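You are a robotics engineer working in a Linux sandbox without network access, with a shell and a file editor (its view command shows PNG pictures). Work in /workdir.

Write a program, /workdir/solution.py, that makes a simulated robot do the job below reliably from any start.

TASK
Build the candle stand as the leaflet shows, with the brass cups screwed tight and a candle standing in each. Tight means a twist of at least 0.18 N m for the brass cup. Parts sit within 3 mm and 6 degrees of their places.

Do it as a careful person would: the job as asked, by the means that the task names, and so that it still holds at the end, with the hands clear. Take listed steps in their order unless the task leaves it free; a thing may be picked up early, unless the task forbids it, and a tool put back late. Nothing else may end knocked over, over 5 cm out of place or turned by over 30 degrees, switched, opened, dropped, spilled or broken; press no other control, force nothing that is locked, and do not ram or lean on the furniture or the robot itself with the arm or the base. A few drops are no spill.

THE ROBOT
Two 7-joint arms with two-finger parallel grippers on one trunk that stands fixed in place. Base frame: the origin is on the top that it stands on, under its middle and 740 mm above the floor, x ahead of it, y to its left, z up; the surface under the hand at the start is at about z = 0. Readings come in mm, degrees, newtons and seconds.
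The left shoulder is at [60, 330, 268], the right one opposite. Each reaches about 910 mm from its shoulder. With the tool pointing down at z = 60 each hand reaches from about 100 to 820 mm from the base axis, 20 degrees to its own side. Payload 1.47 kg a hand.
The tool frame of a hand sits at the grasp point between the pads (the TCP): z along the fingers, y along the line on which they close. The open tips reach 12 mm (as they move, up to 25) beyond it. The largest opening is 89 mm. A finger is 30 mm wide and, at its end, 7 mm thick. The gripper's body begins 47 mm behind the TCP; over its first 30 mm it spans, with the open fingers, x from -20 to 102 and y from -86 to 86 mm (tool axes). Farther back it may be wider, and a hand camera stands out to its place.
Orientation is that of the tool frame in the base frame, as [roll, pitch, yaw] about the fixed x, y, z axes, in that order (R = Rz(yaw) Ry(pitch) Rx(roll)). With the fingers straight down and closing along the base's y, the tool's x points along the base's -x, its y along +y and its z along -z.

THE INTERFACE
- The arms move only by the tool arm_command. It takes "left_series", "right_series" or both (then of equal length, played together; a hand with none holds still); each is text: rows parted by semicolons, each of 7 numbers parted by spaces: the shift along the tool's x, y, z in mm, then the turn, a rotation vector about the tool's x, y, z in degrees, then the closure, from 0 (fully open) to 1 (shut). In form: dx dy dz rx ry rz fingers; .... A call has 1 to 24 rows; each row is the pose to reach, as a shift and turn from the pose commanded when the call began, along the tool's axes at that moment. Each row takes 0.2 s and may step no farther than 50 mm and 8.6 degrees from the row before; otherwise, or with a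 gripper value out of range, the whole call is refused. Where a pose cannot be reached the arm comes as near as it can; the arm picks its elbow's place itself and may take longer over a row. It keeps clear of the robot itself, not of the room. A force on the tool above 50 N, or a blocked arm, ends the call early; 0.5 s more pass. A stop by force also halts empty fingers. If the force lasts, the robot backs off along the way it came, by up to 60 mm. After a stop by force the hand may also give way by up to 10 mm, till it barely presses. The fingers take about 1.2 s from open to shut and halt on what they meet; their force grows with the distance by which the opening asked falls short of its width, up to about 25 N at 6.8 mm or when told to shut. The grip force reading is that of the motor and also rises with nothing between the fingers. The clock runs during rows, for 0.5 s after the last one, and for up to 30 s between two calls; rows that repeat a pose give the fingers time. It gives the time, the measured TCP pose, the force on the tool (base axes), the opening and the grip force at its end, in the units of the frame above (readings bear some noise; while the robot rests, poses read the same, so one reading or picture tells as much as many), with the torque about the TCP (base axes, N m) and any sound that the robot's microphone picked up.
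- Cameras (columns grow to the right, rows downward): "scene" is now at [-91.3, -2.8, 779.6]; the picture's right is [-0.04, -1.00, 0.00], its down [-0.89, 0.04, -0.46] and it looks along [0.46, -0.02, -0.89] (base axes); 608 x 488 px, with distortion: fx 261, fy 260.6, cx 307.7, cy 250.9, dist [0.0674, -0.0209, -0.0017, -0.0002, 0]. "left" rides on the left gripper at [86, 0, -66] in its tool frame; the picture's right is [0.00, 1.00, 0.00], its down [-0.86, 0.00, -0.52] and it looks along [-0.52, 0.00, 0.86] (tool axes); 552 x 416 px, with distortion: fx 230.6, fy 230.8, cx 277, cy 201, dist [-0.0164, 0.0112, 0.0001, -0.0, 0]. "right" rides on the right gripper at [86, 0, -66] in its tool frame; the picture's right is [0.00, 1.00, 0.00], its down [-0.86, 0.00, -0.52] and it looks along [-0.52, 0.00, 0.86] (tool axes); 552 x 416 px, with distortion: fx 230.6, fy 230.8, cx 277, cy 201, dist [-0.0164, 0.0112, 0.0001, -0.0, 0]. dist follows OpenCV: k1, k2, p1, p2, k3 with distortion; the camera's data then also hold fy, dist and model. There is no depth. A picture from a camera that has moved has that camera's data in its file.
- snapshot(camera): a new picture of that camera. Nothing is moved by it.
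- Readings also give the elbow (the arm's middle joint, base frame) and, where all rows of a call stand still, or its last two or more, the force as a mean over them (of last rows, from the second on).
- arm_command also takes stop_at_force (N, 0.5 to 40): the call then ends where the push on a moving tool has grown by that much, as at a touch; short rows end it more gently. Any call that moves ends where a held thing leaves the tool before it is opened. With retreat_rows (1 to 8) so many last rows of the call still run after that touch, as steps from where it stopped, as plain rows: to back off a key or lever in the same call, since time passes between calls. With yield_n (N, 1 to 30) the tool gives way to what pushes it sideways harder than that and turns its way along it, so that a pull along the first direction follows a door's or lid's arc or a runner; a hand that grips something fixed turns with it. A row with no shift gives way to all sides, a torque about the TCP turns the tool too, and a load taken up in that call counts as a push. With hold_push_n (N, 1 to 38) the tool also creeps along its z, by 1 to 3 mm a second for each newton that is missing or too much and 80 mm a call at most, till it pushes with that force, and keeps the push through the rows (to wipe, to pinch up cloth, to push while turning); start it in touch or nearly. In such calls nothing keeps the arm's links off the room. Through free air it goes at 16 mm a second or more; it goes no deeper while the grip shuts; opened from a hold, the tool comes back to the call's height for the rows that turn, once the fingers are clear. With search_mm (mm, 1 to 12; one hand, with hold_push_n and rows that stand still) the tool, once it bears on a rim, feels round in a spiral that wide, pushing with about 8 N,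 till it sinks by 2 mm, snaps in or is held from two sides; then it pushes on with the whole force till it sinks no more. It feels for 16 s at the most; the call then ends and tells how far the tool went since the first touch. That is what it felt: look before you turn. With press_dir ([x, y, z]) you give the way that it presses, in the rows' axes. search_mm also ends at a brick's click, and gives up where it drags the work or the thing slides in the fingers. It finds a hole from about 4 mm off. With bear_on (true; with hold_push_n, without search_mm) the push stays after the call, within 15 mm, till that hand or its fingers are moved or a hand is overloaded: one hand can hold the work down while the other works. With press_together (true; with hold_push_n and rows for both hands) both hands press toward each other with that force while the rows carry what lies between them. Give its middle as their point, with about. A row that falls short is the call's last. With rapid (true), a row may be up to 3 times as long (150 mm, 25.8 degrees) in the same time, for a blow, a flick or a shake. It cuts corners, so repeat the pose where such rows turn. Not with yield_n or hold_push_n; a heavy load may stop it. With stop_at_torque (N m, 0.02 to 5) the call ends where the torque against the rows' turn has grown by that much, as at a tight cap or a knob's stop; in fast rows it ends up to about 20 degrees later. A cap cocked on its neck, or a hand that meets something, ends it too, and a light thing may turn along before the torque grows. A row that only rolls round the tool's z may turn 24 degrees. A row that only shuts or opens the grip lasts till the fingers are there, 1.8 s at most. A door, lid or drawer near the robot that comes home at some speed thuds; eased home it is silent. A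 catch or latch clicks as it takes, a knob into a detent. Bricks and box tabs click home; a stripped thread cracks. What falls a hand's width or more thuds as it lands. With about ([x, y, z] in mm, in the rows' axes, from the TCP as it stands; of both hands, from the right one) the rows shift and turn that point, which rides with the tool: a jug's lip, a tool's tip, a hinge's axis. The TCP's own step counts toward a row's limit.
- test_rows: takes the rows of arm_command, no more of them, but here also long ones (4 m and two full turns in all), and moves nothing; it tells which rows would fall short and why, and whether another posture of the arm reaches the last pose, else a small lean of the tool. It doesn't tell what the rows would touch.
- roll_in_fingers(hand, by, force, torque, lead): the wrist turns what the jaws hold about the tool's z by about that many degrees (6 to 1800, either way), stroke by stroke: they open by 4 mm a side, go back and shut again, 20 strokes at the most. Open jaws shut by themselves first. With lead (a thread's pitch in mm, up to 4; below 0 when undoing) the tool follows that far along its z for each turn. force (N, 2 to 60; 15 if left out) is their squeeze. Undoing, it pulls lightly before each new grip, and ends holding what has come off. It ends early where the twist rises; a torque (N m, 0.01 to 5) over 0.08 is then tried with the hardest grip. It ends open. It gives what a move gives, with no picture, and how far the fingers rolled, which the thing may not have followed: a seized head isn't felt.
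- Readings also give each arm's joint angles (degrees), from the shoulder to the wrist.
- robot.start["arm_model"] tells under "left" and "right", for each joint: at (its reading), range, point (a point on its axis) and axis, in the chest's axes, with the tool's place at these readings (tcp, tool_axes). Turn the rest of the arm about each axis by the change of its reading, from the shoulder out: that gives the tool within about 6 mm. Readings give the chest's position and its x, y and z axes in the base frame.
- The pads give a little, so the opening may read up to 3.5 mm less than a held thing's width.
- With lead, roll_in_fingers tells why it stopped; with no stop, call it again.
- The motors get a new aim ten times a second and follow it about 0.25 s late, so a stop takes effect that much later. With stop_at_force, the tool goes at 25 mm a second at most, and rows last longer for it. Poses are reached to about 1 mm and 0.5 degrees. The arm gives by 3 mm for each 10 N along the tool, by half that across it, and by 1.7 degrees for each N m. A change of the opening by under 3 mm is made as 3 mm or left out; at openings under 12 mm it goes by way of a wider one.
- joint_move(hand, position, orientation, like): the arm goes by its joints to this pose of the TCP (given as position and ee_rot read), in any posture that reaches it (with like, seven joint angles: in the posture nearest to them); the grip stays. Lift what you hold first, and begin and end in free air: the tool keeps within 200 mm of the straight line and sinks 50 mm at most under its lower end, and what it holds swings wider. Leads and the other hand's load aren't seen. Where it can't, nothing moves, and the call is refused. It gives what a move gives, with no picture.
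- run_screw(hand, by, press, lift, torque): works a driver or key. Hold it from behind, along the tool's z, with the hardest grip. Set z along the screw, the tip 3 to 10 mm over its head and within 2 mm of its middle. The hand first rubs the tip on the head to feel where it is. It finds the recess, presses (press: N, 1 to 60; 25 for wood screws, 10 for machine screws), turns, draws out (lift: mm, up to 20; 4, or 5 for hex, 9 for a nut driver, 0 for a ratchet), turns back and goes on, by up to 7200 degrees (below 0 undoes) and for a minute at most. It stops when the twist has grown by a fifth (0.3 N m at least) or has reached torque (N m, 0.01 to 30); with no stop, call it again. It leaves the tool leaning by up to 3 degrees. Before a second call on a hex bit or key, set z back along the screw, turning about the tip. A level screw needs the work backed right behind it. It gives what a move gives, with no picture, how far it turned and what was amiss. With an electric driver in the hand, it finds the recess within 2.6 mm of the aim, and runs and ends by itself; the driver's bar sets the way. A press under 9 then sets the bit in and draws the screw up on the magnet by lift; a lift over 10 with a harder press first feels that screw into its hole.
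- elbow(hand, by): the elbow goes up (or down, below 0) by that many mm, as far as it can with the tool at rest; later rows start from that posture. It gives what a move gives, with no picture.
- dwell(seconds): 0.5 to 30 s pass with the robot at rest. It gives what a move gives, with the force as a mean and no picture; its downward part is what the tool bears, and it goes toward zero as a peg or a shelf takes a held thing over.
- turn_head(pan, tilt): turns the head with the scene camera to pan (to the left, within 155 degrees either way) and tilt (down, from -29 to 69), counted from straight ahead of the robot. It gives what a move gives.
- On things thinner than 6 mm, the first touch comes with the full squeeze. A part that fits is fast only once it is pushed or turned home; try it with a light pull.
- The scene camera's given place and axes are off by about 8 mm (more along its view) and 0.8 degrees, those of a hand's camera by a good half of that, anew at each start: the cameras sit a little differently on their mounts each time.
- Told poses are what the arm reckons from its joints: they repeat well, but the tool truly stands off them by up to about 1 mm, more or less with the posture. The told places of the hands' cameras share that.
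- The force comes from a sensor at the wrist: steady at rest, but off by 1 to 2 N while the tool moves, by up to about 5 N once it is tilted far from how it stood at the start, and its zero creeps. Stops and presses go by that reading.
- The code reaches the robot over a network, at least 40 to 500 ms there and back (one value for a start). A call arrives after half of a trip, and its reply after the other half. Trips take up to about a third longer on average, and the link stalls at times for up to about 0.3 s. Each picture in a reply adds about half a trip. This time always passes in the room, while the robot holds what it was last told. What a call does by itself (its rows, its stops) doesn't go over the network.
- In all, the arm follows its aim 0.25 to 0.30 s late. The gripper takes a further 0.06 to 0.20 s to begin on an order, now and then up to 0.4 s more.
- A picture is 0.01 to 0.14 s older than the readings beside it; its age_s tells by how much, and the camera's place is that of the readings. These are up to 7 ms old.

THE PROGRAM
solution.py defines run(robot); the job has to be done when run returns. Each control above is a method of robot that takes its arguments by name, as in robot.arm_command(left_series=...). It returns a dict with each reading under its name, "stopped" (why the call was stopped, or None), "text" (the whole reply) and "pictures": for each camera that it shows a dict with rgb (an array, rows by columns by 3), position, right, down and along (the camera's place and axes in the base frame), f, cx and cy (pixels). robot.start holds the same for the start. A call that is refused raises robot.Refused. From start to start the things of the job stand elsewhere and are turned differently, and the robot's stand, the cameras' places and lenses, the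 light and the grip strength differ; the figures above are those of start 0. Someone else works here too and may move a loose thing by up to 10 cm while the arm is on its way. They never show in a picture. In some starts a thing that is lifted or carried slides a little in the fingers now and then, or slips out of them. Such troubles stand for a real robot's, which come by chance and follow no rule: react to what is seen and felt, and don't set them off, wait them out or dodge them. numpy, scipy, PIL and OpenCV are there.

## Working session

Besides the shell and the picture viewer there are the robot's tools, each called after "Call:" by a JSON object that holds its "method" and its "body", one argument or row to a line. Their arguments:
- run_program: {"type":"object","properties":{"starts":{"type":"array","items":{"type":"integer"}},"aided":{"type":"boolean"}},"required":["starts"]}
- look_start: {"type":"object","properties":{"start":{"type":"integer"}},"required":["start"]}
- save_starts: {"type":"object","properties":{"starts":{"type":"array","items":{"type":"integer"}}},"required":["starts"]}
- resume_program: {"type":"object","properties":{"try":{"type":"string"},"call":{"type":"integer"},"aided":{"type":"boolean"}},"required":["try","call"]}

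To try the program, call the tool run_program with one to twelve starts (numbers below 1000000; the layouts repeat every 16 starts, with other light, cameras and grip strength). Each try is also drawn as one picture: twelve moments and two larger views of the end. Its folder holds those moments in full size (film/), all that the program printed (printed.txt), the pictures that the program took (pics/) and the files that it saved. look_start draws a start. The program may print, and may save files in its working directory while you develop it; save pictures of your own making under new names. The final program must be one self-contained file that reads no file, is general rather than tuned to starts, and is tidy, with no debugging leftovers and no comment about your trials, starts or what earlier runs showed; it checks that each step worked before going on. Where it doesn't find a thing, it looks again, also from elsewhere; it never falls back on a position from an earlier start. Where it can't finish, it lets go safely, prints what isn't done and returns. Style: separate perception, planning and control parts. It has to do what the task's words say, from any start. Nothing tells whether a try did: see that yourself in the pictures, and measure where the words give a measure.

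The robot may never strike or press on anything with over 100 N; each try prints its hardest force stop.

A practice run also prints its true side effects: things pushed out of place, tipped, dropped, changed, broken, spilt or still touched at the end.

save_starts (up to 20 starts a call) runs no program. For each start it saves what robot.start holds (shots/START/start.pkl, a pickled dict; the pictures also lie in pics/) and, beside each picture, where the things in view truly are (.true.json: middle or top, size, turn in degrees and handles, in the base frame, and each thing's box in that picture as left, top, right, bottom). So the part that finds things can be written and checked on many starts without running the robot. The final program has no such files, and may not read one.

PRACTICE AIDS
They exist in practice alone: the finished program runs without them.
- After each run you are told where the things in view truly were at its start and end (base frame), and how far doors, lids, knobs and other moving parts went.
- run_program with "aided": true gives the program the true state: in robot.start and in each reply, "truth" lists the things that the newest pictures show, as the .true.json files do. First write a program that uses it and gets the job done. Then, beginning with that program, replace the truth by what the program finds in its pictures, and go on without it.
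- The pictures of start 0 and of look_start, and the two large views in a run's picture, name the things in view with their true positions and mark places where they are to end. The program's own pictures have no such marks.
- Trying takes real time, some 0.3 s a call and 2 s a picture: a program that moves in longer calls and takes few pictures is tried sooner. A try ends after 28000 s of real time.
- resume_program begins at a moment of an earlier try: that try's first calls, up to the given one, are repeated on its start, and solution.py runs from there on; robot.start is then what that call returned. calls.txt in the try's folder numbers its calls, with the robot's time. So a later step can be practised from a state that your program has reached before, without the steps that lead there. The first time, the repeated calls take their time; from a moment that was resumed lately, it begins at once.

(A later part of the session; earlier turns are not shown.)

View /workdir/dev/scene_a.png

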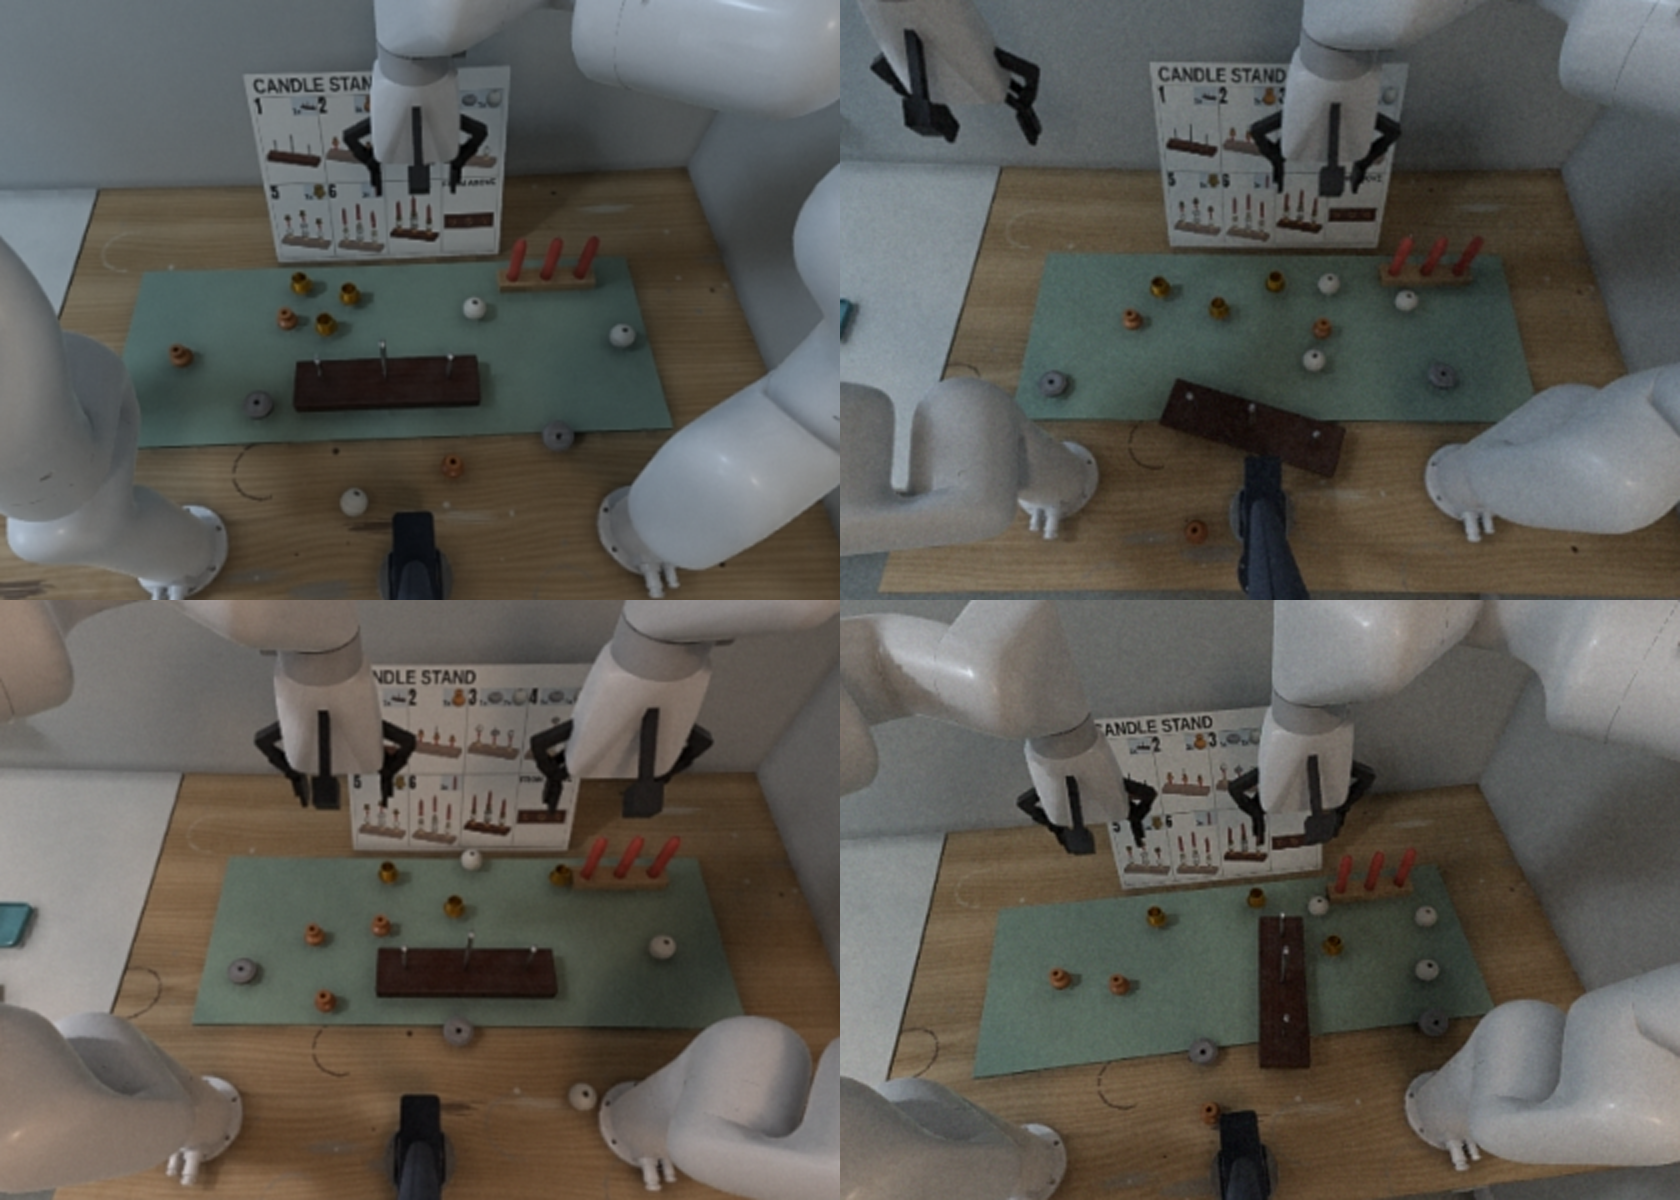

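View /workdir/dev/scene_b.png

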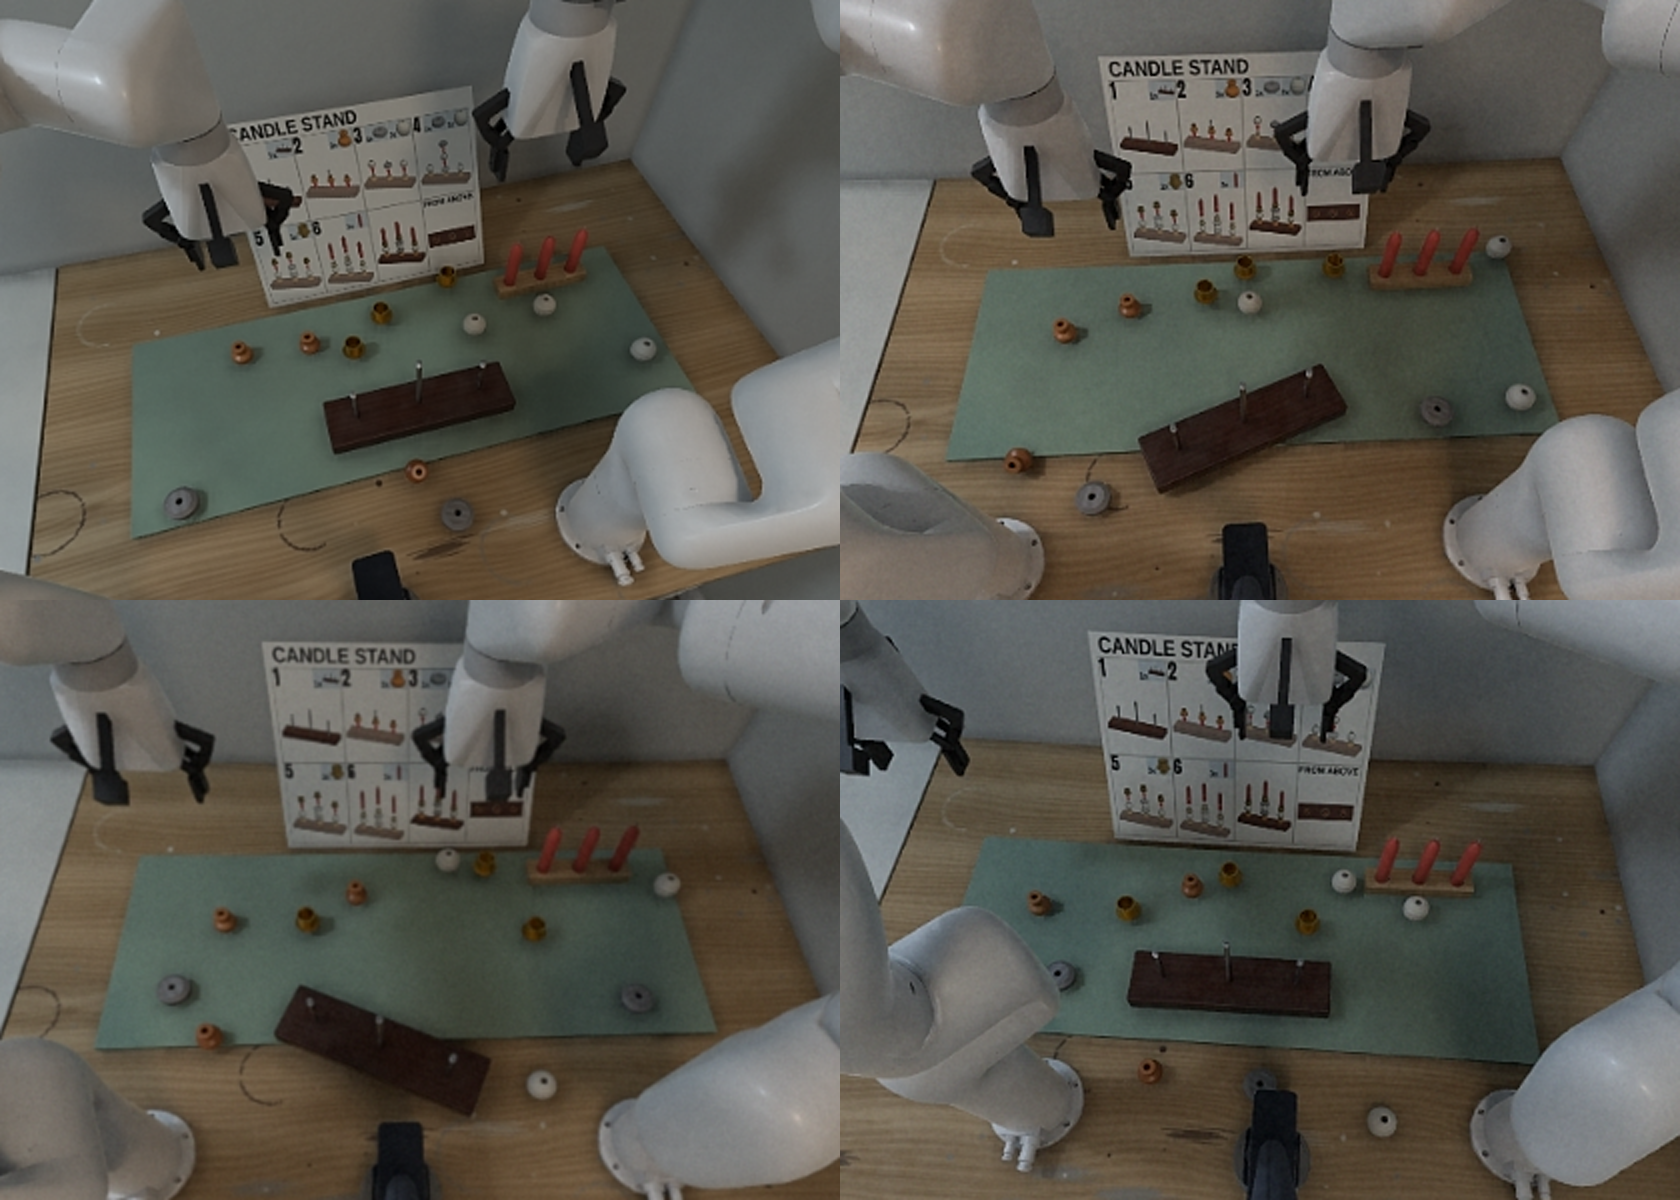

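View /workdir/dev/scene_c.png

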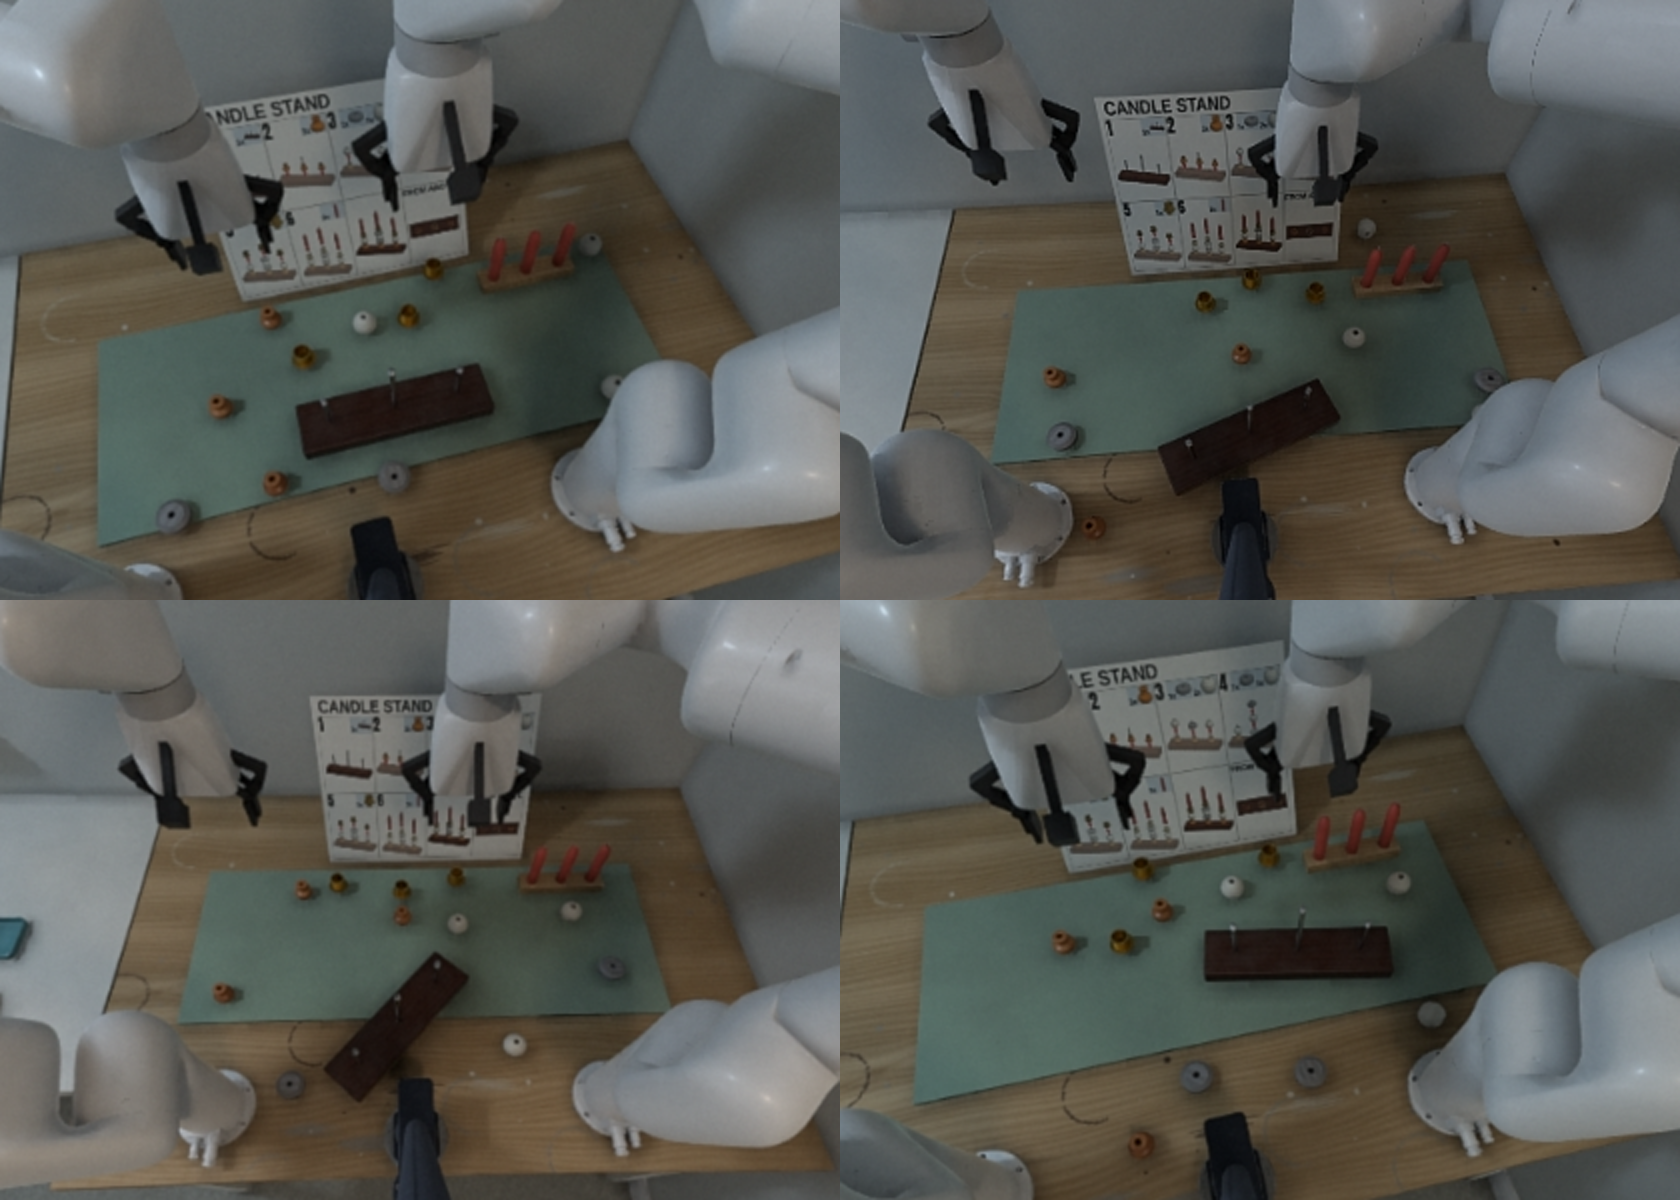

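View /workdir/dev/scene_d.png

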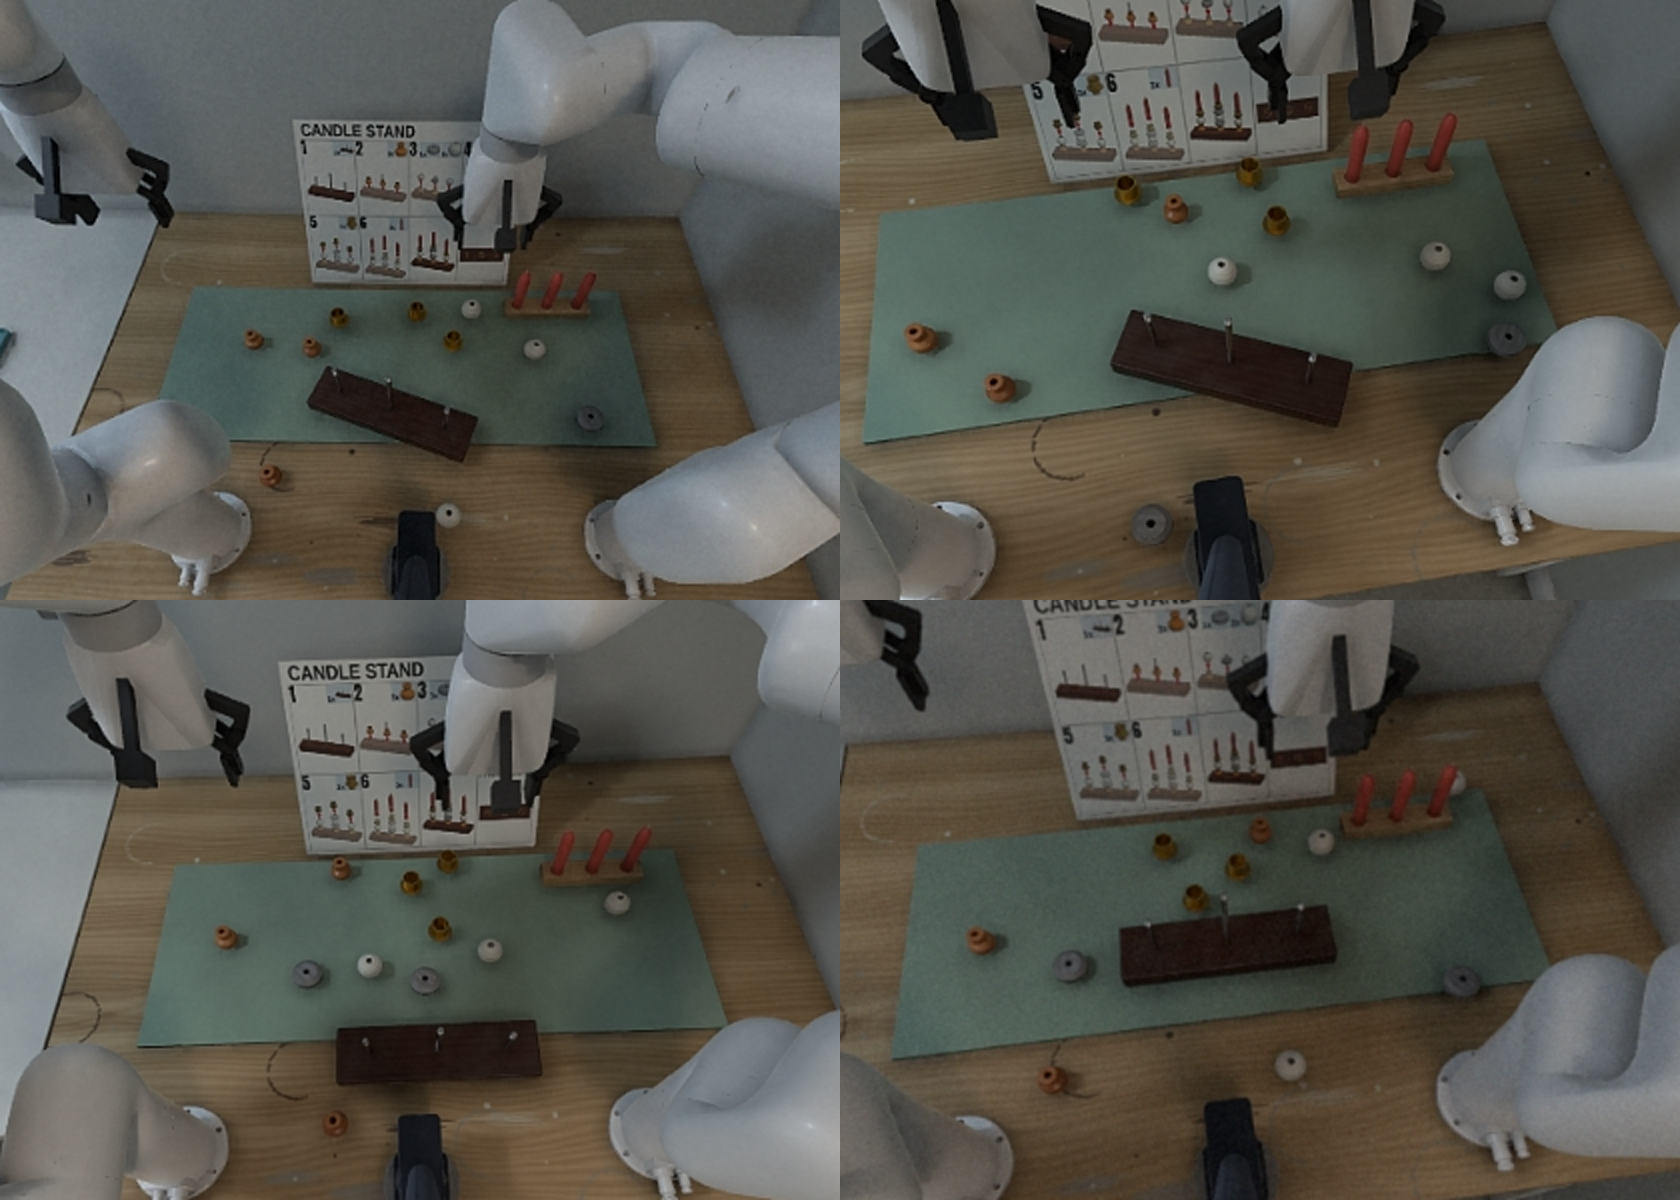

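```bash
cd /workdir; cat > dev/truth.py <<'E'
import json,sys,pickle
def things(s):
    out={}
    for cam in ('scene','right','left'):
        for t in json.load(open(f'/workdir/shots/{s}/pics/000_{cam}.true.json'))['things']:
            out[(t['name'],tuple(t['centre']))]=t
    return sorted(out.values(),key=lambda t:t['name'])
if __name__=='__main__':
  for s in map(int,sys.argv[1:]):
    d=pickle.load(open(f'/workdir/shots/{s}/start.pkl','rb'))
    print('== start',s,'L',d['left_position'],d['left_ee_rot'],'R',d['right_position'],d['right_ee_rot'])
    T=things(s)
    for n in sorted(set(t['name'] for t in T)):
        print('  ',n[-10:], ' | '.join(f"{t['centre'][0]:.0f},{t['centre'][1]:.0f},{t['centre'][2]:.0f}"+(f" T{t['tilt']}" if t['tilt'] else '')+(f" y{t['yaw']:.0f} {t['size']}" if 'stand' in n else '') for t in T if t['name']==n))
E
python3 dev/truth.py $(seq 0 15)
```

```text
== start 0 L [267.3, 672.5, 333.8] [-179.9, 0.0, 180.0] R [462.2, -23.1, 294.5] [-180.0, 0.0, 179.9]
   brass cup 423,137,27 | 485,97,27 | 513,184,27
   stand base 306,33,83 y-91 [300.0, 85.0, 147.0]
   work board 391,33,15 y-91 [900.0, 350.0, 29.0]
   grey disc 204,-231,16 T24 | 279,242,19
   pine knob 441,206,26 | 375,378,26 | 163,-64,17
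   red candle 509,-199,68 | 508,-259,68 | 508,-319,68
   white ball 445,-123,27 | 375,-365,27 | 112,86,19 T38
== start 1 L [413.0, 333.2, 360.4] [179.9, -0.1, 179.8] R [385.9, -66.9, 319.1] [-180.0, 0.0, 179.9]
   brass cup 374,80,27 | 419,192,27 | 433,-26,27
   stand base 139,16,81 T5 y-107 [300.0, 85.0, 147.0]
   work board 337,-24,15 y-90 [900.0, 350.0, 29.0]
   grey disc 243,-316,19 | 223,361,19
   pine knob 336,-111,26 | 352,239,26 | -22,102,17
   red candle 457,-254,68 | 457,-314,68 | 457,-374,68
   white ball 431,-128,27 | 393,-270,27 | 269,-93,27
== start 2 L [380.7, 93.0, 337.7] [-180.0, 0.0, -179.9] R [342.1, -190.6, 365.9] [180.0, 0.2, -179.9]
   brass cup 504,-256,27 | 510,63,27 | 434,-59,27
   stand base 302,-74,83 y-90 [300.0, 85.0, 147.0]
   work board 387,-74,15 y-90 [900.0, 350.0, 29.0]
   grey disc 200,-61,15 T20 | 304,304,19
   pine knob 396,72,26 | 376,189,26 | 248,158,26
   red candle 507,-304,68 | 507,-364,68 | 507,-424,68
   white ball 543,-94,27 | 352,-410,27 | 95,-244,18
== start 3 L [439.9, 143.3, 283.7] [-180.0, 0.0, 180.0] R [372.8, -120.4, 335.0] [180.0, 0.0, -180.0]
   brass cup 487,115,27 | 377,-212,27 | 507,-84,27
   stand base 305,-105,83 y-7 [300.0, 85.0, 147.0]
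   work board 387,-24,15 y-90 [900.0, 350.0, 29.0]
   grey disc 205,-354,17 T29 | 204,47,16 T25
   pine knob 349,187,26 | 375,292,26 | 100,43,17
   red candle 507,-254,68 | 507,-314,68 | 507,-374,68
   white ball 473,-203,27 | 419,-403,27 | 303,-370,27
== start 4 L [456.1, 77.7, 275.1] [180.0, 0.0, -179.9] R [410.8, -300.1, 365.6] [-180.0, 0.0, -179.9]
   brass cup 499,-108,27 | 439,-45,27 | 549,-246,27
   stand base 302,-124,83 y-90 [300.0, 85.0, 147.0]
   work board 387,-124,15 y-90 [900.0, 350.0, 29.0]
   grey disc 120,-132,10 | 241,252,19
   pine knob 473,27,26 | 483,142,26 | 196,-92,20 T27
   red candle 507,-354,68 | 507,-414,68 | 507,-474,68
   white ball 433,-261,27 | 440,-396,27 | 305,-519,27
== start 5 L [419.2, 195.6, 268.6] [-180.0, 0.0, 180.0] R [441.7, -138.8, 291.5] [-179.9, 0.0, -180.0]
   brass cup 526,-170,27 | 482,50,27 | 530,-18,27
   stand base 238,-5,83 y112 [300.0, 85.0, 147.0]
   work board 387,-24,15 y-90 [900.0, 350.0, 29.0]
   grey disc 249,-292,19 | 144,210,10
   pine knob 463,176,26 | 419,277,26 | 199,319,21 T39
   red candle 507,-254,68 | 507,-314,68 | 507,-374,68
   white ball 458,-23,27 | 552,-458,27 | 263,-417,27
== start 6 L [450.9, 286.4, 263.7] [-180.0, 0.0, 180.0] R [450.3, -107.3, 272.5] [180.0, 0.0, 180.0]
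   brass cup 416,140,27 | 393,-219,27 | 525,-152,27
   stand base 194,23,81 T4 y66 [300.0, 85.0, 147.0]
   work board 392,-20,15 y-90 [900.0, 350.0, 29.0]
   grey disc 273,-359,19 | 300,330,19
   pine knob 472,65,26 | 420,270,26 | 223,268,26
   red candle 514,-249,68 | 514,-309,68 | 515,-369,68
   white ball 536,-90,27 | 476,-448,27 | 142,-198,18
== start 7 L [432.9, 472.8, 256.1] [180.0, 0.0, 180.0] R [462.4, 17.8, 310.0] [180.0, 0.0, -180.0]
   brass cup 371,251,27 | 365,-36,27 | 447,94,27
   stand base 252,76,83 y-90 [300.0, 85.0, 147.0]
   nd leaflet 624,95,133 y-90 [420.0, 193.0, 265.0]
   grey disc 103,22,10 | 250,337,19
   pine knob 425,155,26 | 374,396,26 | 113,180,17
   red candle 457,-154,68 | 457,-214,68 | 457,-274,68
   white ball 447,-93,27 | 402,-207,27 | 62,-146,18
== start 8 L [380.9, 90.5, 303.0] [-180.0, 0.0, 180.0] R [358.2, -158.0, 353.4] [-180.0, 0.0, 179.9]
   brass cup 500,-205,27 | 381,49,27 | 414,-137,27
   stand base 252,-74,83 y-90 [300.0, 85.0, 147.0]
   work board 337,-74,15 y-90 [900.0, 350.0, 29.0]
   grey disc 150,-47,15 T20 | 173,268,19
   pine knob 475,91,26 | 328,189,26 | 183,124,26
   red candle 457,-304,68 | 457,-364,68 | 457,-424,68
   white ball 422,-62,27 | 480,-495,27 | 199,-418,27
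== start 9 L [463.4, 242.1, 320.2] [180.0, 0.0, -180.0] R [443.9, -132.3, 274.5] [180.0, 0.0, 179.9]
   brass cup 484,-53,27 | 440,40,27 | 442,-173,27
   stand base 167,-23,83 y110 [300.0, 85.0, 147.0]
   nd leaflet 632,-24,133 y-90 [420.0, 193.0, 265.0]
   work board 335,-44,15 y-90 [900.0, 350.0, 29.0]
   grey disc 232,-450,19 | 195,290,19
   pine knob 324,-20,26 | 306,312,26 | 43,233,17
   red candle 454,-275,68 | 454,-335,68 | 453,-395,68
   white ball 337,-229,27 | 600,-303,19 T80
== start 10 L [383.2, 259.5, 332.4] [-180.0, 0.0, -179.9] R [384.1, -75.8, 330.0] [180.0, 0.0, -179.9]
   brass cup 489,17,27 | 509,149,27 | 519,-97,27
   stand base 194,25,82 T3 y138 [300.0, 85.0, 147.0]
   work board 387,-24,15 y-90 [900.0, 350.0, 29.0]
   grey disc 300,-378,19 | 93,211,10
   pine knob 429,17,26 | 497,221,26 | 264,347,26
   red candle 507,-254,68 | 507,-314,68 | 507,-374,68
   white ball 404,-93,27 | 427,-322,27 | 152,-178,18
== start 11 L [380.5, 90.1, 321.9] [-179.9, 0.0, -180.0] R [420.5, -192.8, 285.3] [-180.0, 0.2, -179.9]
   brass cup 406,108,27 | 546,55,27 | 526,-167,27
   stand base 324,-166,83 y79 [300.0, 85.0, 147.0]
   work board 387,-24,15 y-90 [900.0, 350.0, 29.0]
   grey disc 131,-137,10 | 161,28,10
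   pine knob 457,35,26 | 429,201,26 | 82,119,17
   red candle 507,-254,68 | 507,-314,68 | 507,-374,68
   white ball 475,-90,27 | 419,-371,27 | 176,-340,19 T100
== start 12 L [406.6, 390.2, 340.2] [-180.0, 0.0, -180.0] R [450.4, -107.2, 267.7] [180.0, 0.0, 180.0]
   brass cup 421,-65,27 | 473,165,27 | 491,8,27
   stand base 268,49,83 y70 [300.0, 85.0, 147.0]
   work board 391,33,15 y-90 [900.0, 350.0, 29.0]
   grey disc 265,-305,19 | 227,411,19
   pine knob 406,212,26 | 422,327,26 | 151,251,17
   red candle 512,-196,68 | 512,-256,68 | 513,-316,68
   white ball 502,-103,27 | 406,-222,27 | 88,-51,18
== start 13 L [370.4, 129.7, 335.7] [180.0, -0.1, -179.9] R [358.5, -157.5, 324.4] [-180.0, 0.0, -180.0]
   brass cup 450,-131,27 | 541,-107,27 | 535,72,27
   stand base 238,-37,83 y66 [300.0, 85.0, 147.0]
   work board 389,-24,15 y-90 [900.0, 350.0, 29.0]
   grey disc 223,-398,19 | 55,85,10
   pine knob 497,8,26 | 340,355,26 | 255,256,26
   red candle 509,-254,68 | 510,-314,68 | 510,-374,68
   white ball 381,-44,27 | 359,-337,27 | 297,-422,27
== start 14 L [397.9, 236.3, 364.9] [180.0, 0.1, 180.0] R [380.5, -91.2, 337.3] [180.0, 0.0, -180.0]
   brass cup 494,-4,27 | 537,-70,27 | 397,-48,27
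   stand base 177,-32,79 T7 y-90 [300.0, 85.0, 147.0]
   work board 391,-28,15 y-90 [900.0, 350.0, 29.0]
   grey disc 307,-19,19 | 327,170,19
   pine knob 535,120,26 | 400,307,26 | 88,119,17
   red candle 509,-259,68 | 508,-319,68 | 508,-379,68
   white ball 354,-127,27 | 435,-348,27 | 334,68,27
== start 15 L [447.9, 296.0, 353.3] [180.0, -0.1, -179.9] R [368.5, -132.2, 331.9] [-180.0, 0.0, -179.9]
   brass cup 496,50,27 | 397,12,27 | 444,-56,27
   stand base 316,-26,83 y-90 [300.0, 85.0, 147.0]
   work board 387,-24,15 y-90 [900.0, 350.0, 29.0]
   grey disc 218,-339,19 | 313,195,19
   pine knob 513,-100,26 | 368,317,26 | 154,220,17
   red candle 507,-254,68 | 507,-314,68 | 507,-374,68
   white ball 475,-189,27 | 561,-419,27 | 130,-87,18
```

```bash
cd /workdir; cat > dev/lib0.py <<'E'
import numpy as np, time, pickle
from scipy.spatial.transform import Rotation as Rot
def rpy(a): return Rot.from_euler('xyz',a,degrees=True).as_matrix()
def Rz(a): return Rot.from_euler('z',a,degrees=True).as_matrix()
def Ry(a): return Rot.from_euler('y',a,degrees=True).as_matrix()
def Rx(a): return Rot.from_euler('x',a,degrees=True).as_matrix()
DOWN=np.diag([-1.,1,-1])
class Bot:
    def __init__(s,robot):
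        s.r=robot; s.last=robot.start; s.grip={'left':0.,'right':0.}
    def pose(s,h): return np.array(s.last[h+'_position'],float),rpy(s.last[h+'_ee_rot'])
    def rows(s,h,p,R,g=None,step=45.,astep=8.):
        p0,R0=s.pose(h)
        d=R0.T@(np.array(p,float)-p0); rv=Rot.from_matrix(R0.T@R).as_rotvec(degrees=True)
        n=int(max(1,np.ceil(np.linalg.norm(d)/step),np.ceil(np.linalg.norm(rv)/astep)))
        g=s.grip[h] if g is None else g
        return [list(d*k/n)+list(rv*k/n)+[g] for k in range(1,n+1)]
    def txt(s,rows): return '; '.join(' '.join(f'{v:.3f}' for v in r) for r in rows)
    def cmd(s,h,rows,**kw):
        s.last=s.r.arm_command(**{h+'_series':s.txt(rows)},**kw); s.grip[h]=rows[-1][6]; return s.last
    def move(s,h,p,R,g=None,step=45.,astep=8.,**kw):
        for _ in range(6):
            rows=s.rows(h,p,R,g,step,astep)
            s.cmd(h,rows[:24],**kw)
            if len(rows)<=24 or s.last['stopped']: break
        return s.last
    def show(s,h,tag=''):
        l=s.last
        print(tag,'t',l['clock'],'p',l[h+'_position'],l[h+'_ee_rot'],'F',l[h+'_ft_force'],'T',l[h+'_torque'],'w',l[h+'_width'],'gf',l[h+'_gripper_force'],'stop',l['stopped'])
    def snap(s,c):
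        r=s.r.snapshot(camera=c); return r['pictures'][c]
E
cat > dev/t1.py <<'E'
def run(robot):
    b=Bot(robot)
    print([m for m in dir(robot) if not m.startswith('_')])
    t=time.time()
    r=b.move('right',[430,33,230],Ry(-32)@DOWN); print(time.time()-t); print(r['text']); print(r.keys(), r['pictures'].keys())
    t=time.time(); r=robot.snapshot(camera='right'); print(time.time()-t,r['text'],r.keys())
    for y,z in ((133,260),(-67,260),(-67,150),(133,150)):
        b.move('right',[540+(z-150)*0.45,y,z+10],Ry(-32)@DOWN); b.show('right'); b.snap('right')
    b.move('right',[430,33,300],Ry(-32)@DOWN)
    print(robot.test_rows(right_series='0 0 100 0 0 0 0; 0 0 900 0 0 0 0'))
E
cat dev/lib0.py dev/t1.py > solution.py
```

```text
(no output)
```

Call:
{"method": "run_program", "body": {
  "starts": [0],
  "aided": true
}}

```text
start 0: the program ran to its end; ended at 13 s after 12 calls; force stops 0; side effects: none; picture: runs/002_start0/film.png
truly, at the start (base frame, mm): candle stand base middle [306.0, 33.0, 83.0], turned -91.0 degrees; pine knob middle [441.0, 206.0, 26.0], turned 90.0 degrees; white ball middle [445.0, -123.0, 27.0], turned -44.0 degrees; pine knob middle [375.0, 378.0, 26.0], turned -29.0 degrees; grey disc middle [204.0, -231.0, 16.0], turned -90.0 degrees; white ball middle [375.0, -365.0, 27.0], turned 177.0 degrees; grey disc middle [279.0, 242.0, 19.0], turned 176.0 degrees; pine knob middle [163.0, -64.0, 17.0], turned 148.0 degrees; white ball middle [112.0, 86.0, 19.0], turned -120.0 degrees; red candle middle [509.0, -199.0, 68.0], turned -91.0 degrees; red candle middle [508.0, -259.0, 68.0], turned -91.0 degrees; red candle middle [508.0, -319.0, 68.0], turned -91.0 degrees; brass cup middle [423.0, 137.0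, 27.0], turned 108.0 degrees; brass cup middle [485.0, 97.0, 27.0], turned 8.0 degrees; brass cup middle [513.0, 184.0, 27.0], turned -174.0 degrees; candle stand work board middle [391.0, 33.0, 15.0], turned -91.0 degrees
truly, at the end (base frame, mm): candle stand base middle [306.0, 33.0, 83.0], turned -91.0 degrees; pine knob middle [441.0, 206.0, 26.0], turned 90.0 degrees; white ball middle [445.0, -123.0, 27.0], turned -44.0 degrees; pine knob middle [375.0, 378.0, 26.0], turned -29.0 degrees; grey disc middle [204.0, -231.0, 16.0], turned -90.0 degrees; white ball middle [375.0, -365.0, 27.0], turned 177.0 degrees; grey disc middle [279.0, 242.0, 19.0], turned 176.0 degrees; pine knob middle [163.0, -64.0, 17.0], turned 148.0 degrees; white ball middle [112.0, 86.0, 19.0], turned -120.0 degrees; red candle middle [509.0, -199.0, 68.0], turned -91.0 degrees; red candle middle [508.0, -259.0, 68.0], turned -91.0 degrees; red candle middle [508.0, -319.0, 68.0], turned -91.0 degrees; brass cup middle [423.0, 137.0, 27.0], turned 108.0 degrees; brass cup middle [485.0, 97.0, 27.0], turned 8.0 degrees; brass cup middle [513.0, 184.0, 27.0], turned -174.0 degrees; candle stand work board middle [391.0, 33.0, 15.0], turned -91.0 degrees
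: the arm is stretched; short by 325.0 mm and 0.0 degrees; no clear posture reaches the last pose from here)', 'right hand would fall short': 'row 2 (row 2: the arm is stretched; short by 325.0 mm and 0.0 degrees; no clear posture reaches the last pose from here)', 'truth': [{'name': 'candle stand base', 'centre': [306.0, 33.0, 83.0], 'size': [300.0, 85.0, 147.0], 'yaw': -91.0, 'tilt': 0, 'foot_top_z': [9.0, 156.0]}, {'name': 'pine knob', 'centre': [441.0, 206.0, 26.0], 'size': [37.0, 35.0, 34.0], 'yaw': 90.0, 'tilt': 0, 'foot_top_z': [9.0, 43.0]}, {'name': 'white ball', 'centre': [445.0, -123.0, 27.0], 'size': [40.0, 38.0, 36.0], 'yaw': -44.0, 'tilt': 0, 'foot_top_z': [9.0, 45.0]}, {'name': 'pine knob', 'centre': [375.0, 378.0, 26.0], 'size': [37.0, 35.0, 34.0], 'yaw': -29.0, 'tilt': 0, 'foot_top_z': [9.0, 43.0]}, {'name': 'grey disc', 'centre': [204.0, -231.0, 16.0], 'size': [48.0, 46.0, 20.0], 'yaw': -90.0, 'tilt': 24, 'foot_top_z': [-3.0, 34.0]}, {'name': 'white ball', 'centre': [375.0, -365.0, 27.0], 'size': [40.0, 38.0, 36.0], 'yaw': 177.0, 'tilt': 0, 'foot_top_z': [9.0, 45.0]}, {'name': 'grey disc', 'centre': [279.0, 242.0, 19.0], 'size': [48.0, 46.0, 20.0], 'yaw': 176.0, 'tilt': 0, 'foot_top_z': [9.0, 29.0]}, {'name': 'pine knob', 'centre': [163.0, -64.0, 17.0], 'size': [37.0, 35.0, 34.0], 'yaw': 148.0, 'tilt': 0, 'foot_top_z': [0.0, 34.0]}, {'name': 'white ball', 'centre': [112.0, 86.0, 19.0], 'size': [40.0, 38.0, 36.0], 'yaw': -120.0, 'tilt': 38, 'foot_top_z': [-7.0, 45.0]}, {'name': 'red candle', 'centre': [509.0, -199.0, 68.0], 'size': [22.0, 22.0, 110.0], 'yaw': -91.0, 'tilt': 0, 'foot_top_z': [13.0, 123.0]}, {'name': 'red candle', 'centre': [508.0, -259.0, 68.0], 'size': [22.0, 22.0, 110.0], 'yaw': -91.0, 'tilt': 0, 'foot_top_z': [13.0, 123.0]}, {'name': 'red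 candle', 'centre': [508.0, -319.0, 68.0], 'size': [22.0, 22.0, 110.0], 'yaw': -91.0, 'tilt': 0, 'foot_top_z': [13.0, 123.0]}, {'name': 'brass cup', 'centre': [423.0, 137.0, 27.0], 'size': [39.0, 39.0, 36.0], 'yaw': 108.0, 'tilt': 0, 'foot_top_z': [9.0, 45.0]}, {'name': 'brass cup', 'centre': [485.0, 97.0, 27.0], 'size': [39.0, 39.0, 36.0], 'yaw': 8.0, 'tilt': 0, 'foot_top_z': [9.0, 45.0]}, {'name': 'brass cup', 'centre': [513.0, 184.0, 27.0], 'size': [39.0, 39.0, 36.0], 'yaw': -174.0, 'tilt': 0, 'foot_top_z': [9.0, 45.0]}, {'name': 'candle stand work board', 'centre': [391.0, 33.0, 15.0], 'size': [900.0, 350.0, 29.0], 'yaw': -91.0, 'tilt': 0, 'foot_top_z': [0.0, 29.0]}], 'pictures': {}}
```

```bash
cd /workdir/runs/002_start0; ls -R . | head -50; cut -c1-600 printed.txt; cat calls.txt | cut -c1-200
```

```text
.:
calls.txt
film
film.png
pics
printed.txt
solution.py

./film:
00_0s.png
01_0s.png
02_5s.png
03_5s.png
04_5s.png
05_5s.png
06_12s.png
07_12s.png
08_12s.png
09_12s.png
10_13s.png
11_13s.png

./pics:
000_left.json
000_left.png
000_right.json
000_right.png
000_scene.json
000_scene.png
002_right.json
002_right.png
004_right.json
004_right.png
007_right.json
007_right.png
009_right.json
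009_right.png
011_right.json
011_right.png
['Refused', 'start']
1.533170461654663
clock: 1.7
left_position: [267.3, 672.5, 333.7]
left_ee_rot: [-179.9, 0.0, 180.0]
left_ft_force: [0.0, 0.0, 0.0]
left_torque: [0.01, -0.01, 0.0]
left_width: 88.7
left_gripper_force: 0.2
left_joint angles: [-94.8, -18.1, 30.4, 115.2, 9.2, 80.7, 112.8]
left_elbow: [89.8, 285.1, 561.1]
right_position: [430.1, 32.8, 230.4]
right_ee_rot: [180.0, 31.8, 179.8]
right_ft_force: [-0.3, -0.5, 0.3]
right_torque: [0.08, 0.02, 0.03]
right_width: 88.7
right_gripper_force: 0.0
right_joint angles: [35.0, -2.3, 16.6, 126.9, -38.0, 41.0, -102.0]
right_elbow: [82.9, -295.9, 563.2]
right joints allow a turn about the tool's z of: [270.0, -70.0]
chest position: [-0.3, 0.1, 267.9]
chest axes: [[1.0, 0.0, 0.0], [0.0, 1.0, 0.0], [0.0, 0.0, 1.0]]
head pan, tilt: [-2.3, 62.4]
dict_keys(['stopped', 'text', 'clock', 'left_position', 'left_ee_rot', 'left_ft_force', 'left_torque', 'left_width', 'left_gripper_force', 'left_joint angles', 'left_elbow', 'right_position', 'right_ee_rot', 'right_ft_force', 'right_torque', 'right_width', 'right_gripper_force', 'right_joint angles', 'right_elbow', "right joints allow a turn about the tool's z of", 'chest position', 'chest axes', 'head pan, tilt', 'truth', 'pictures']) dict_keys([])
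1.0783271789550781 taken dict_keys(['stopped', 'text', 'taken', 'truth', 'pictures'])
 t 3.6 p [588.8, 134.3, 270.1] [-180.0, 32.0, -180.0] F [0.0, -0.2, 0.5] T [0.06, 0.06, 0.03] w 88.7 gf 0.0 stop None
 t 5.4 p [589.7, -67.2, 270.6] [179.9, 32.3, -180.0] F [-0.4, -0.3, 0.3] T [0.05, 0.02, 0.02] w 88.7 gf 0.1 stop None
 t 7.0 p [540.0, -67.5, 159.9] [-180.0, 31.9, -179.6] F [0.2, 0.1, 0.1] T [0.01, 0.06, 0.0] w 88.7 gf 0.1 stop None
 t 9.8 p [542.1, 131.9, 159.1] [179.9, 32.1, 179.6] F [-0.2, -0.1, 0.0] T [0.03, 0.01, 0.01] w 88.7 gf 0.1 stop None
{'stopped': None, 'text': 'right hand would fall short: row 2 (row 2: the arm is stretched; short by 325.0 mm and 0.0 degrees; no clear posture reaches the last pose from here)', 'right hand would fall short': 'row 2 (row 2: the arm is stretched; short by 325.0 mm and 0.0 degrees; no clear posture reaches the last pose from here)', 'truth': [{'name': 'candle stand base', 'centre': [306.0, 33.0, 83.0], 'size': [300.0, 85.0, 147.0], 'yaw': -91.0, 'tilt': 0, 'foot_top_z': [9.0, 156.0]}, {'name': 'pine knob', 'centre': [441.0, 206.0, 26.0], 'size': [37.0, 35.0, 34.0], 'yaw': 90.0, 'tilt': 0, 'foot
1 1.7 s arm_command
2 1.8 s snapshot
3 3.6 s arm_command
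4 3.7 s snapshot
5 5.4 s arm_command
6 5.6 s snapshot
7 7.0 s arm_command
8 7.2 s snapshot
9 9.8 s arm_command
10 9.9 s snapshot
11 12.5 s arm_command
12 12.6 s test_rows
```

```bash
cd /workdir; python3 -c "
import cv2, numpy as np
ims=[cv2.imread(f'runs/002_start0/pics/{i:03d}_right.png')[::-1,::-1] for i in (4,7,11,9)]
ims=[cv2.resize(im,None,fx=1.6,fy=1.6,interpolation=cv2.INTER_CUBIC) for im in ims]
cv2.imwrite('dev/v.png',np.vstack([np.hstack(ims[:2]),np.hstack(ims[2:])]))
im=cv2.imread('runs/002_start0/pics/002_right.png')[::-1,::-1]
cv2.imwrite('dev/v2.png',cv2.resize(im,None,fx=2.5,fy=2.5,interpolation=cv2.INTER_CUBIC))
"
```

```text
(no output)
```

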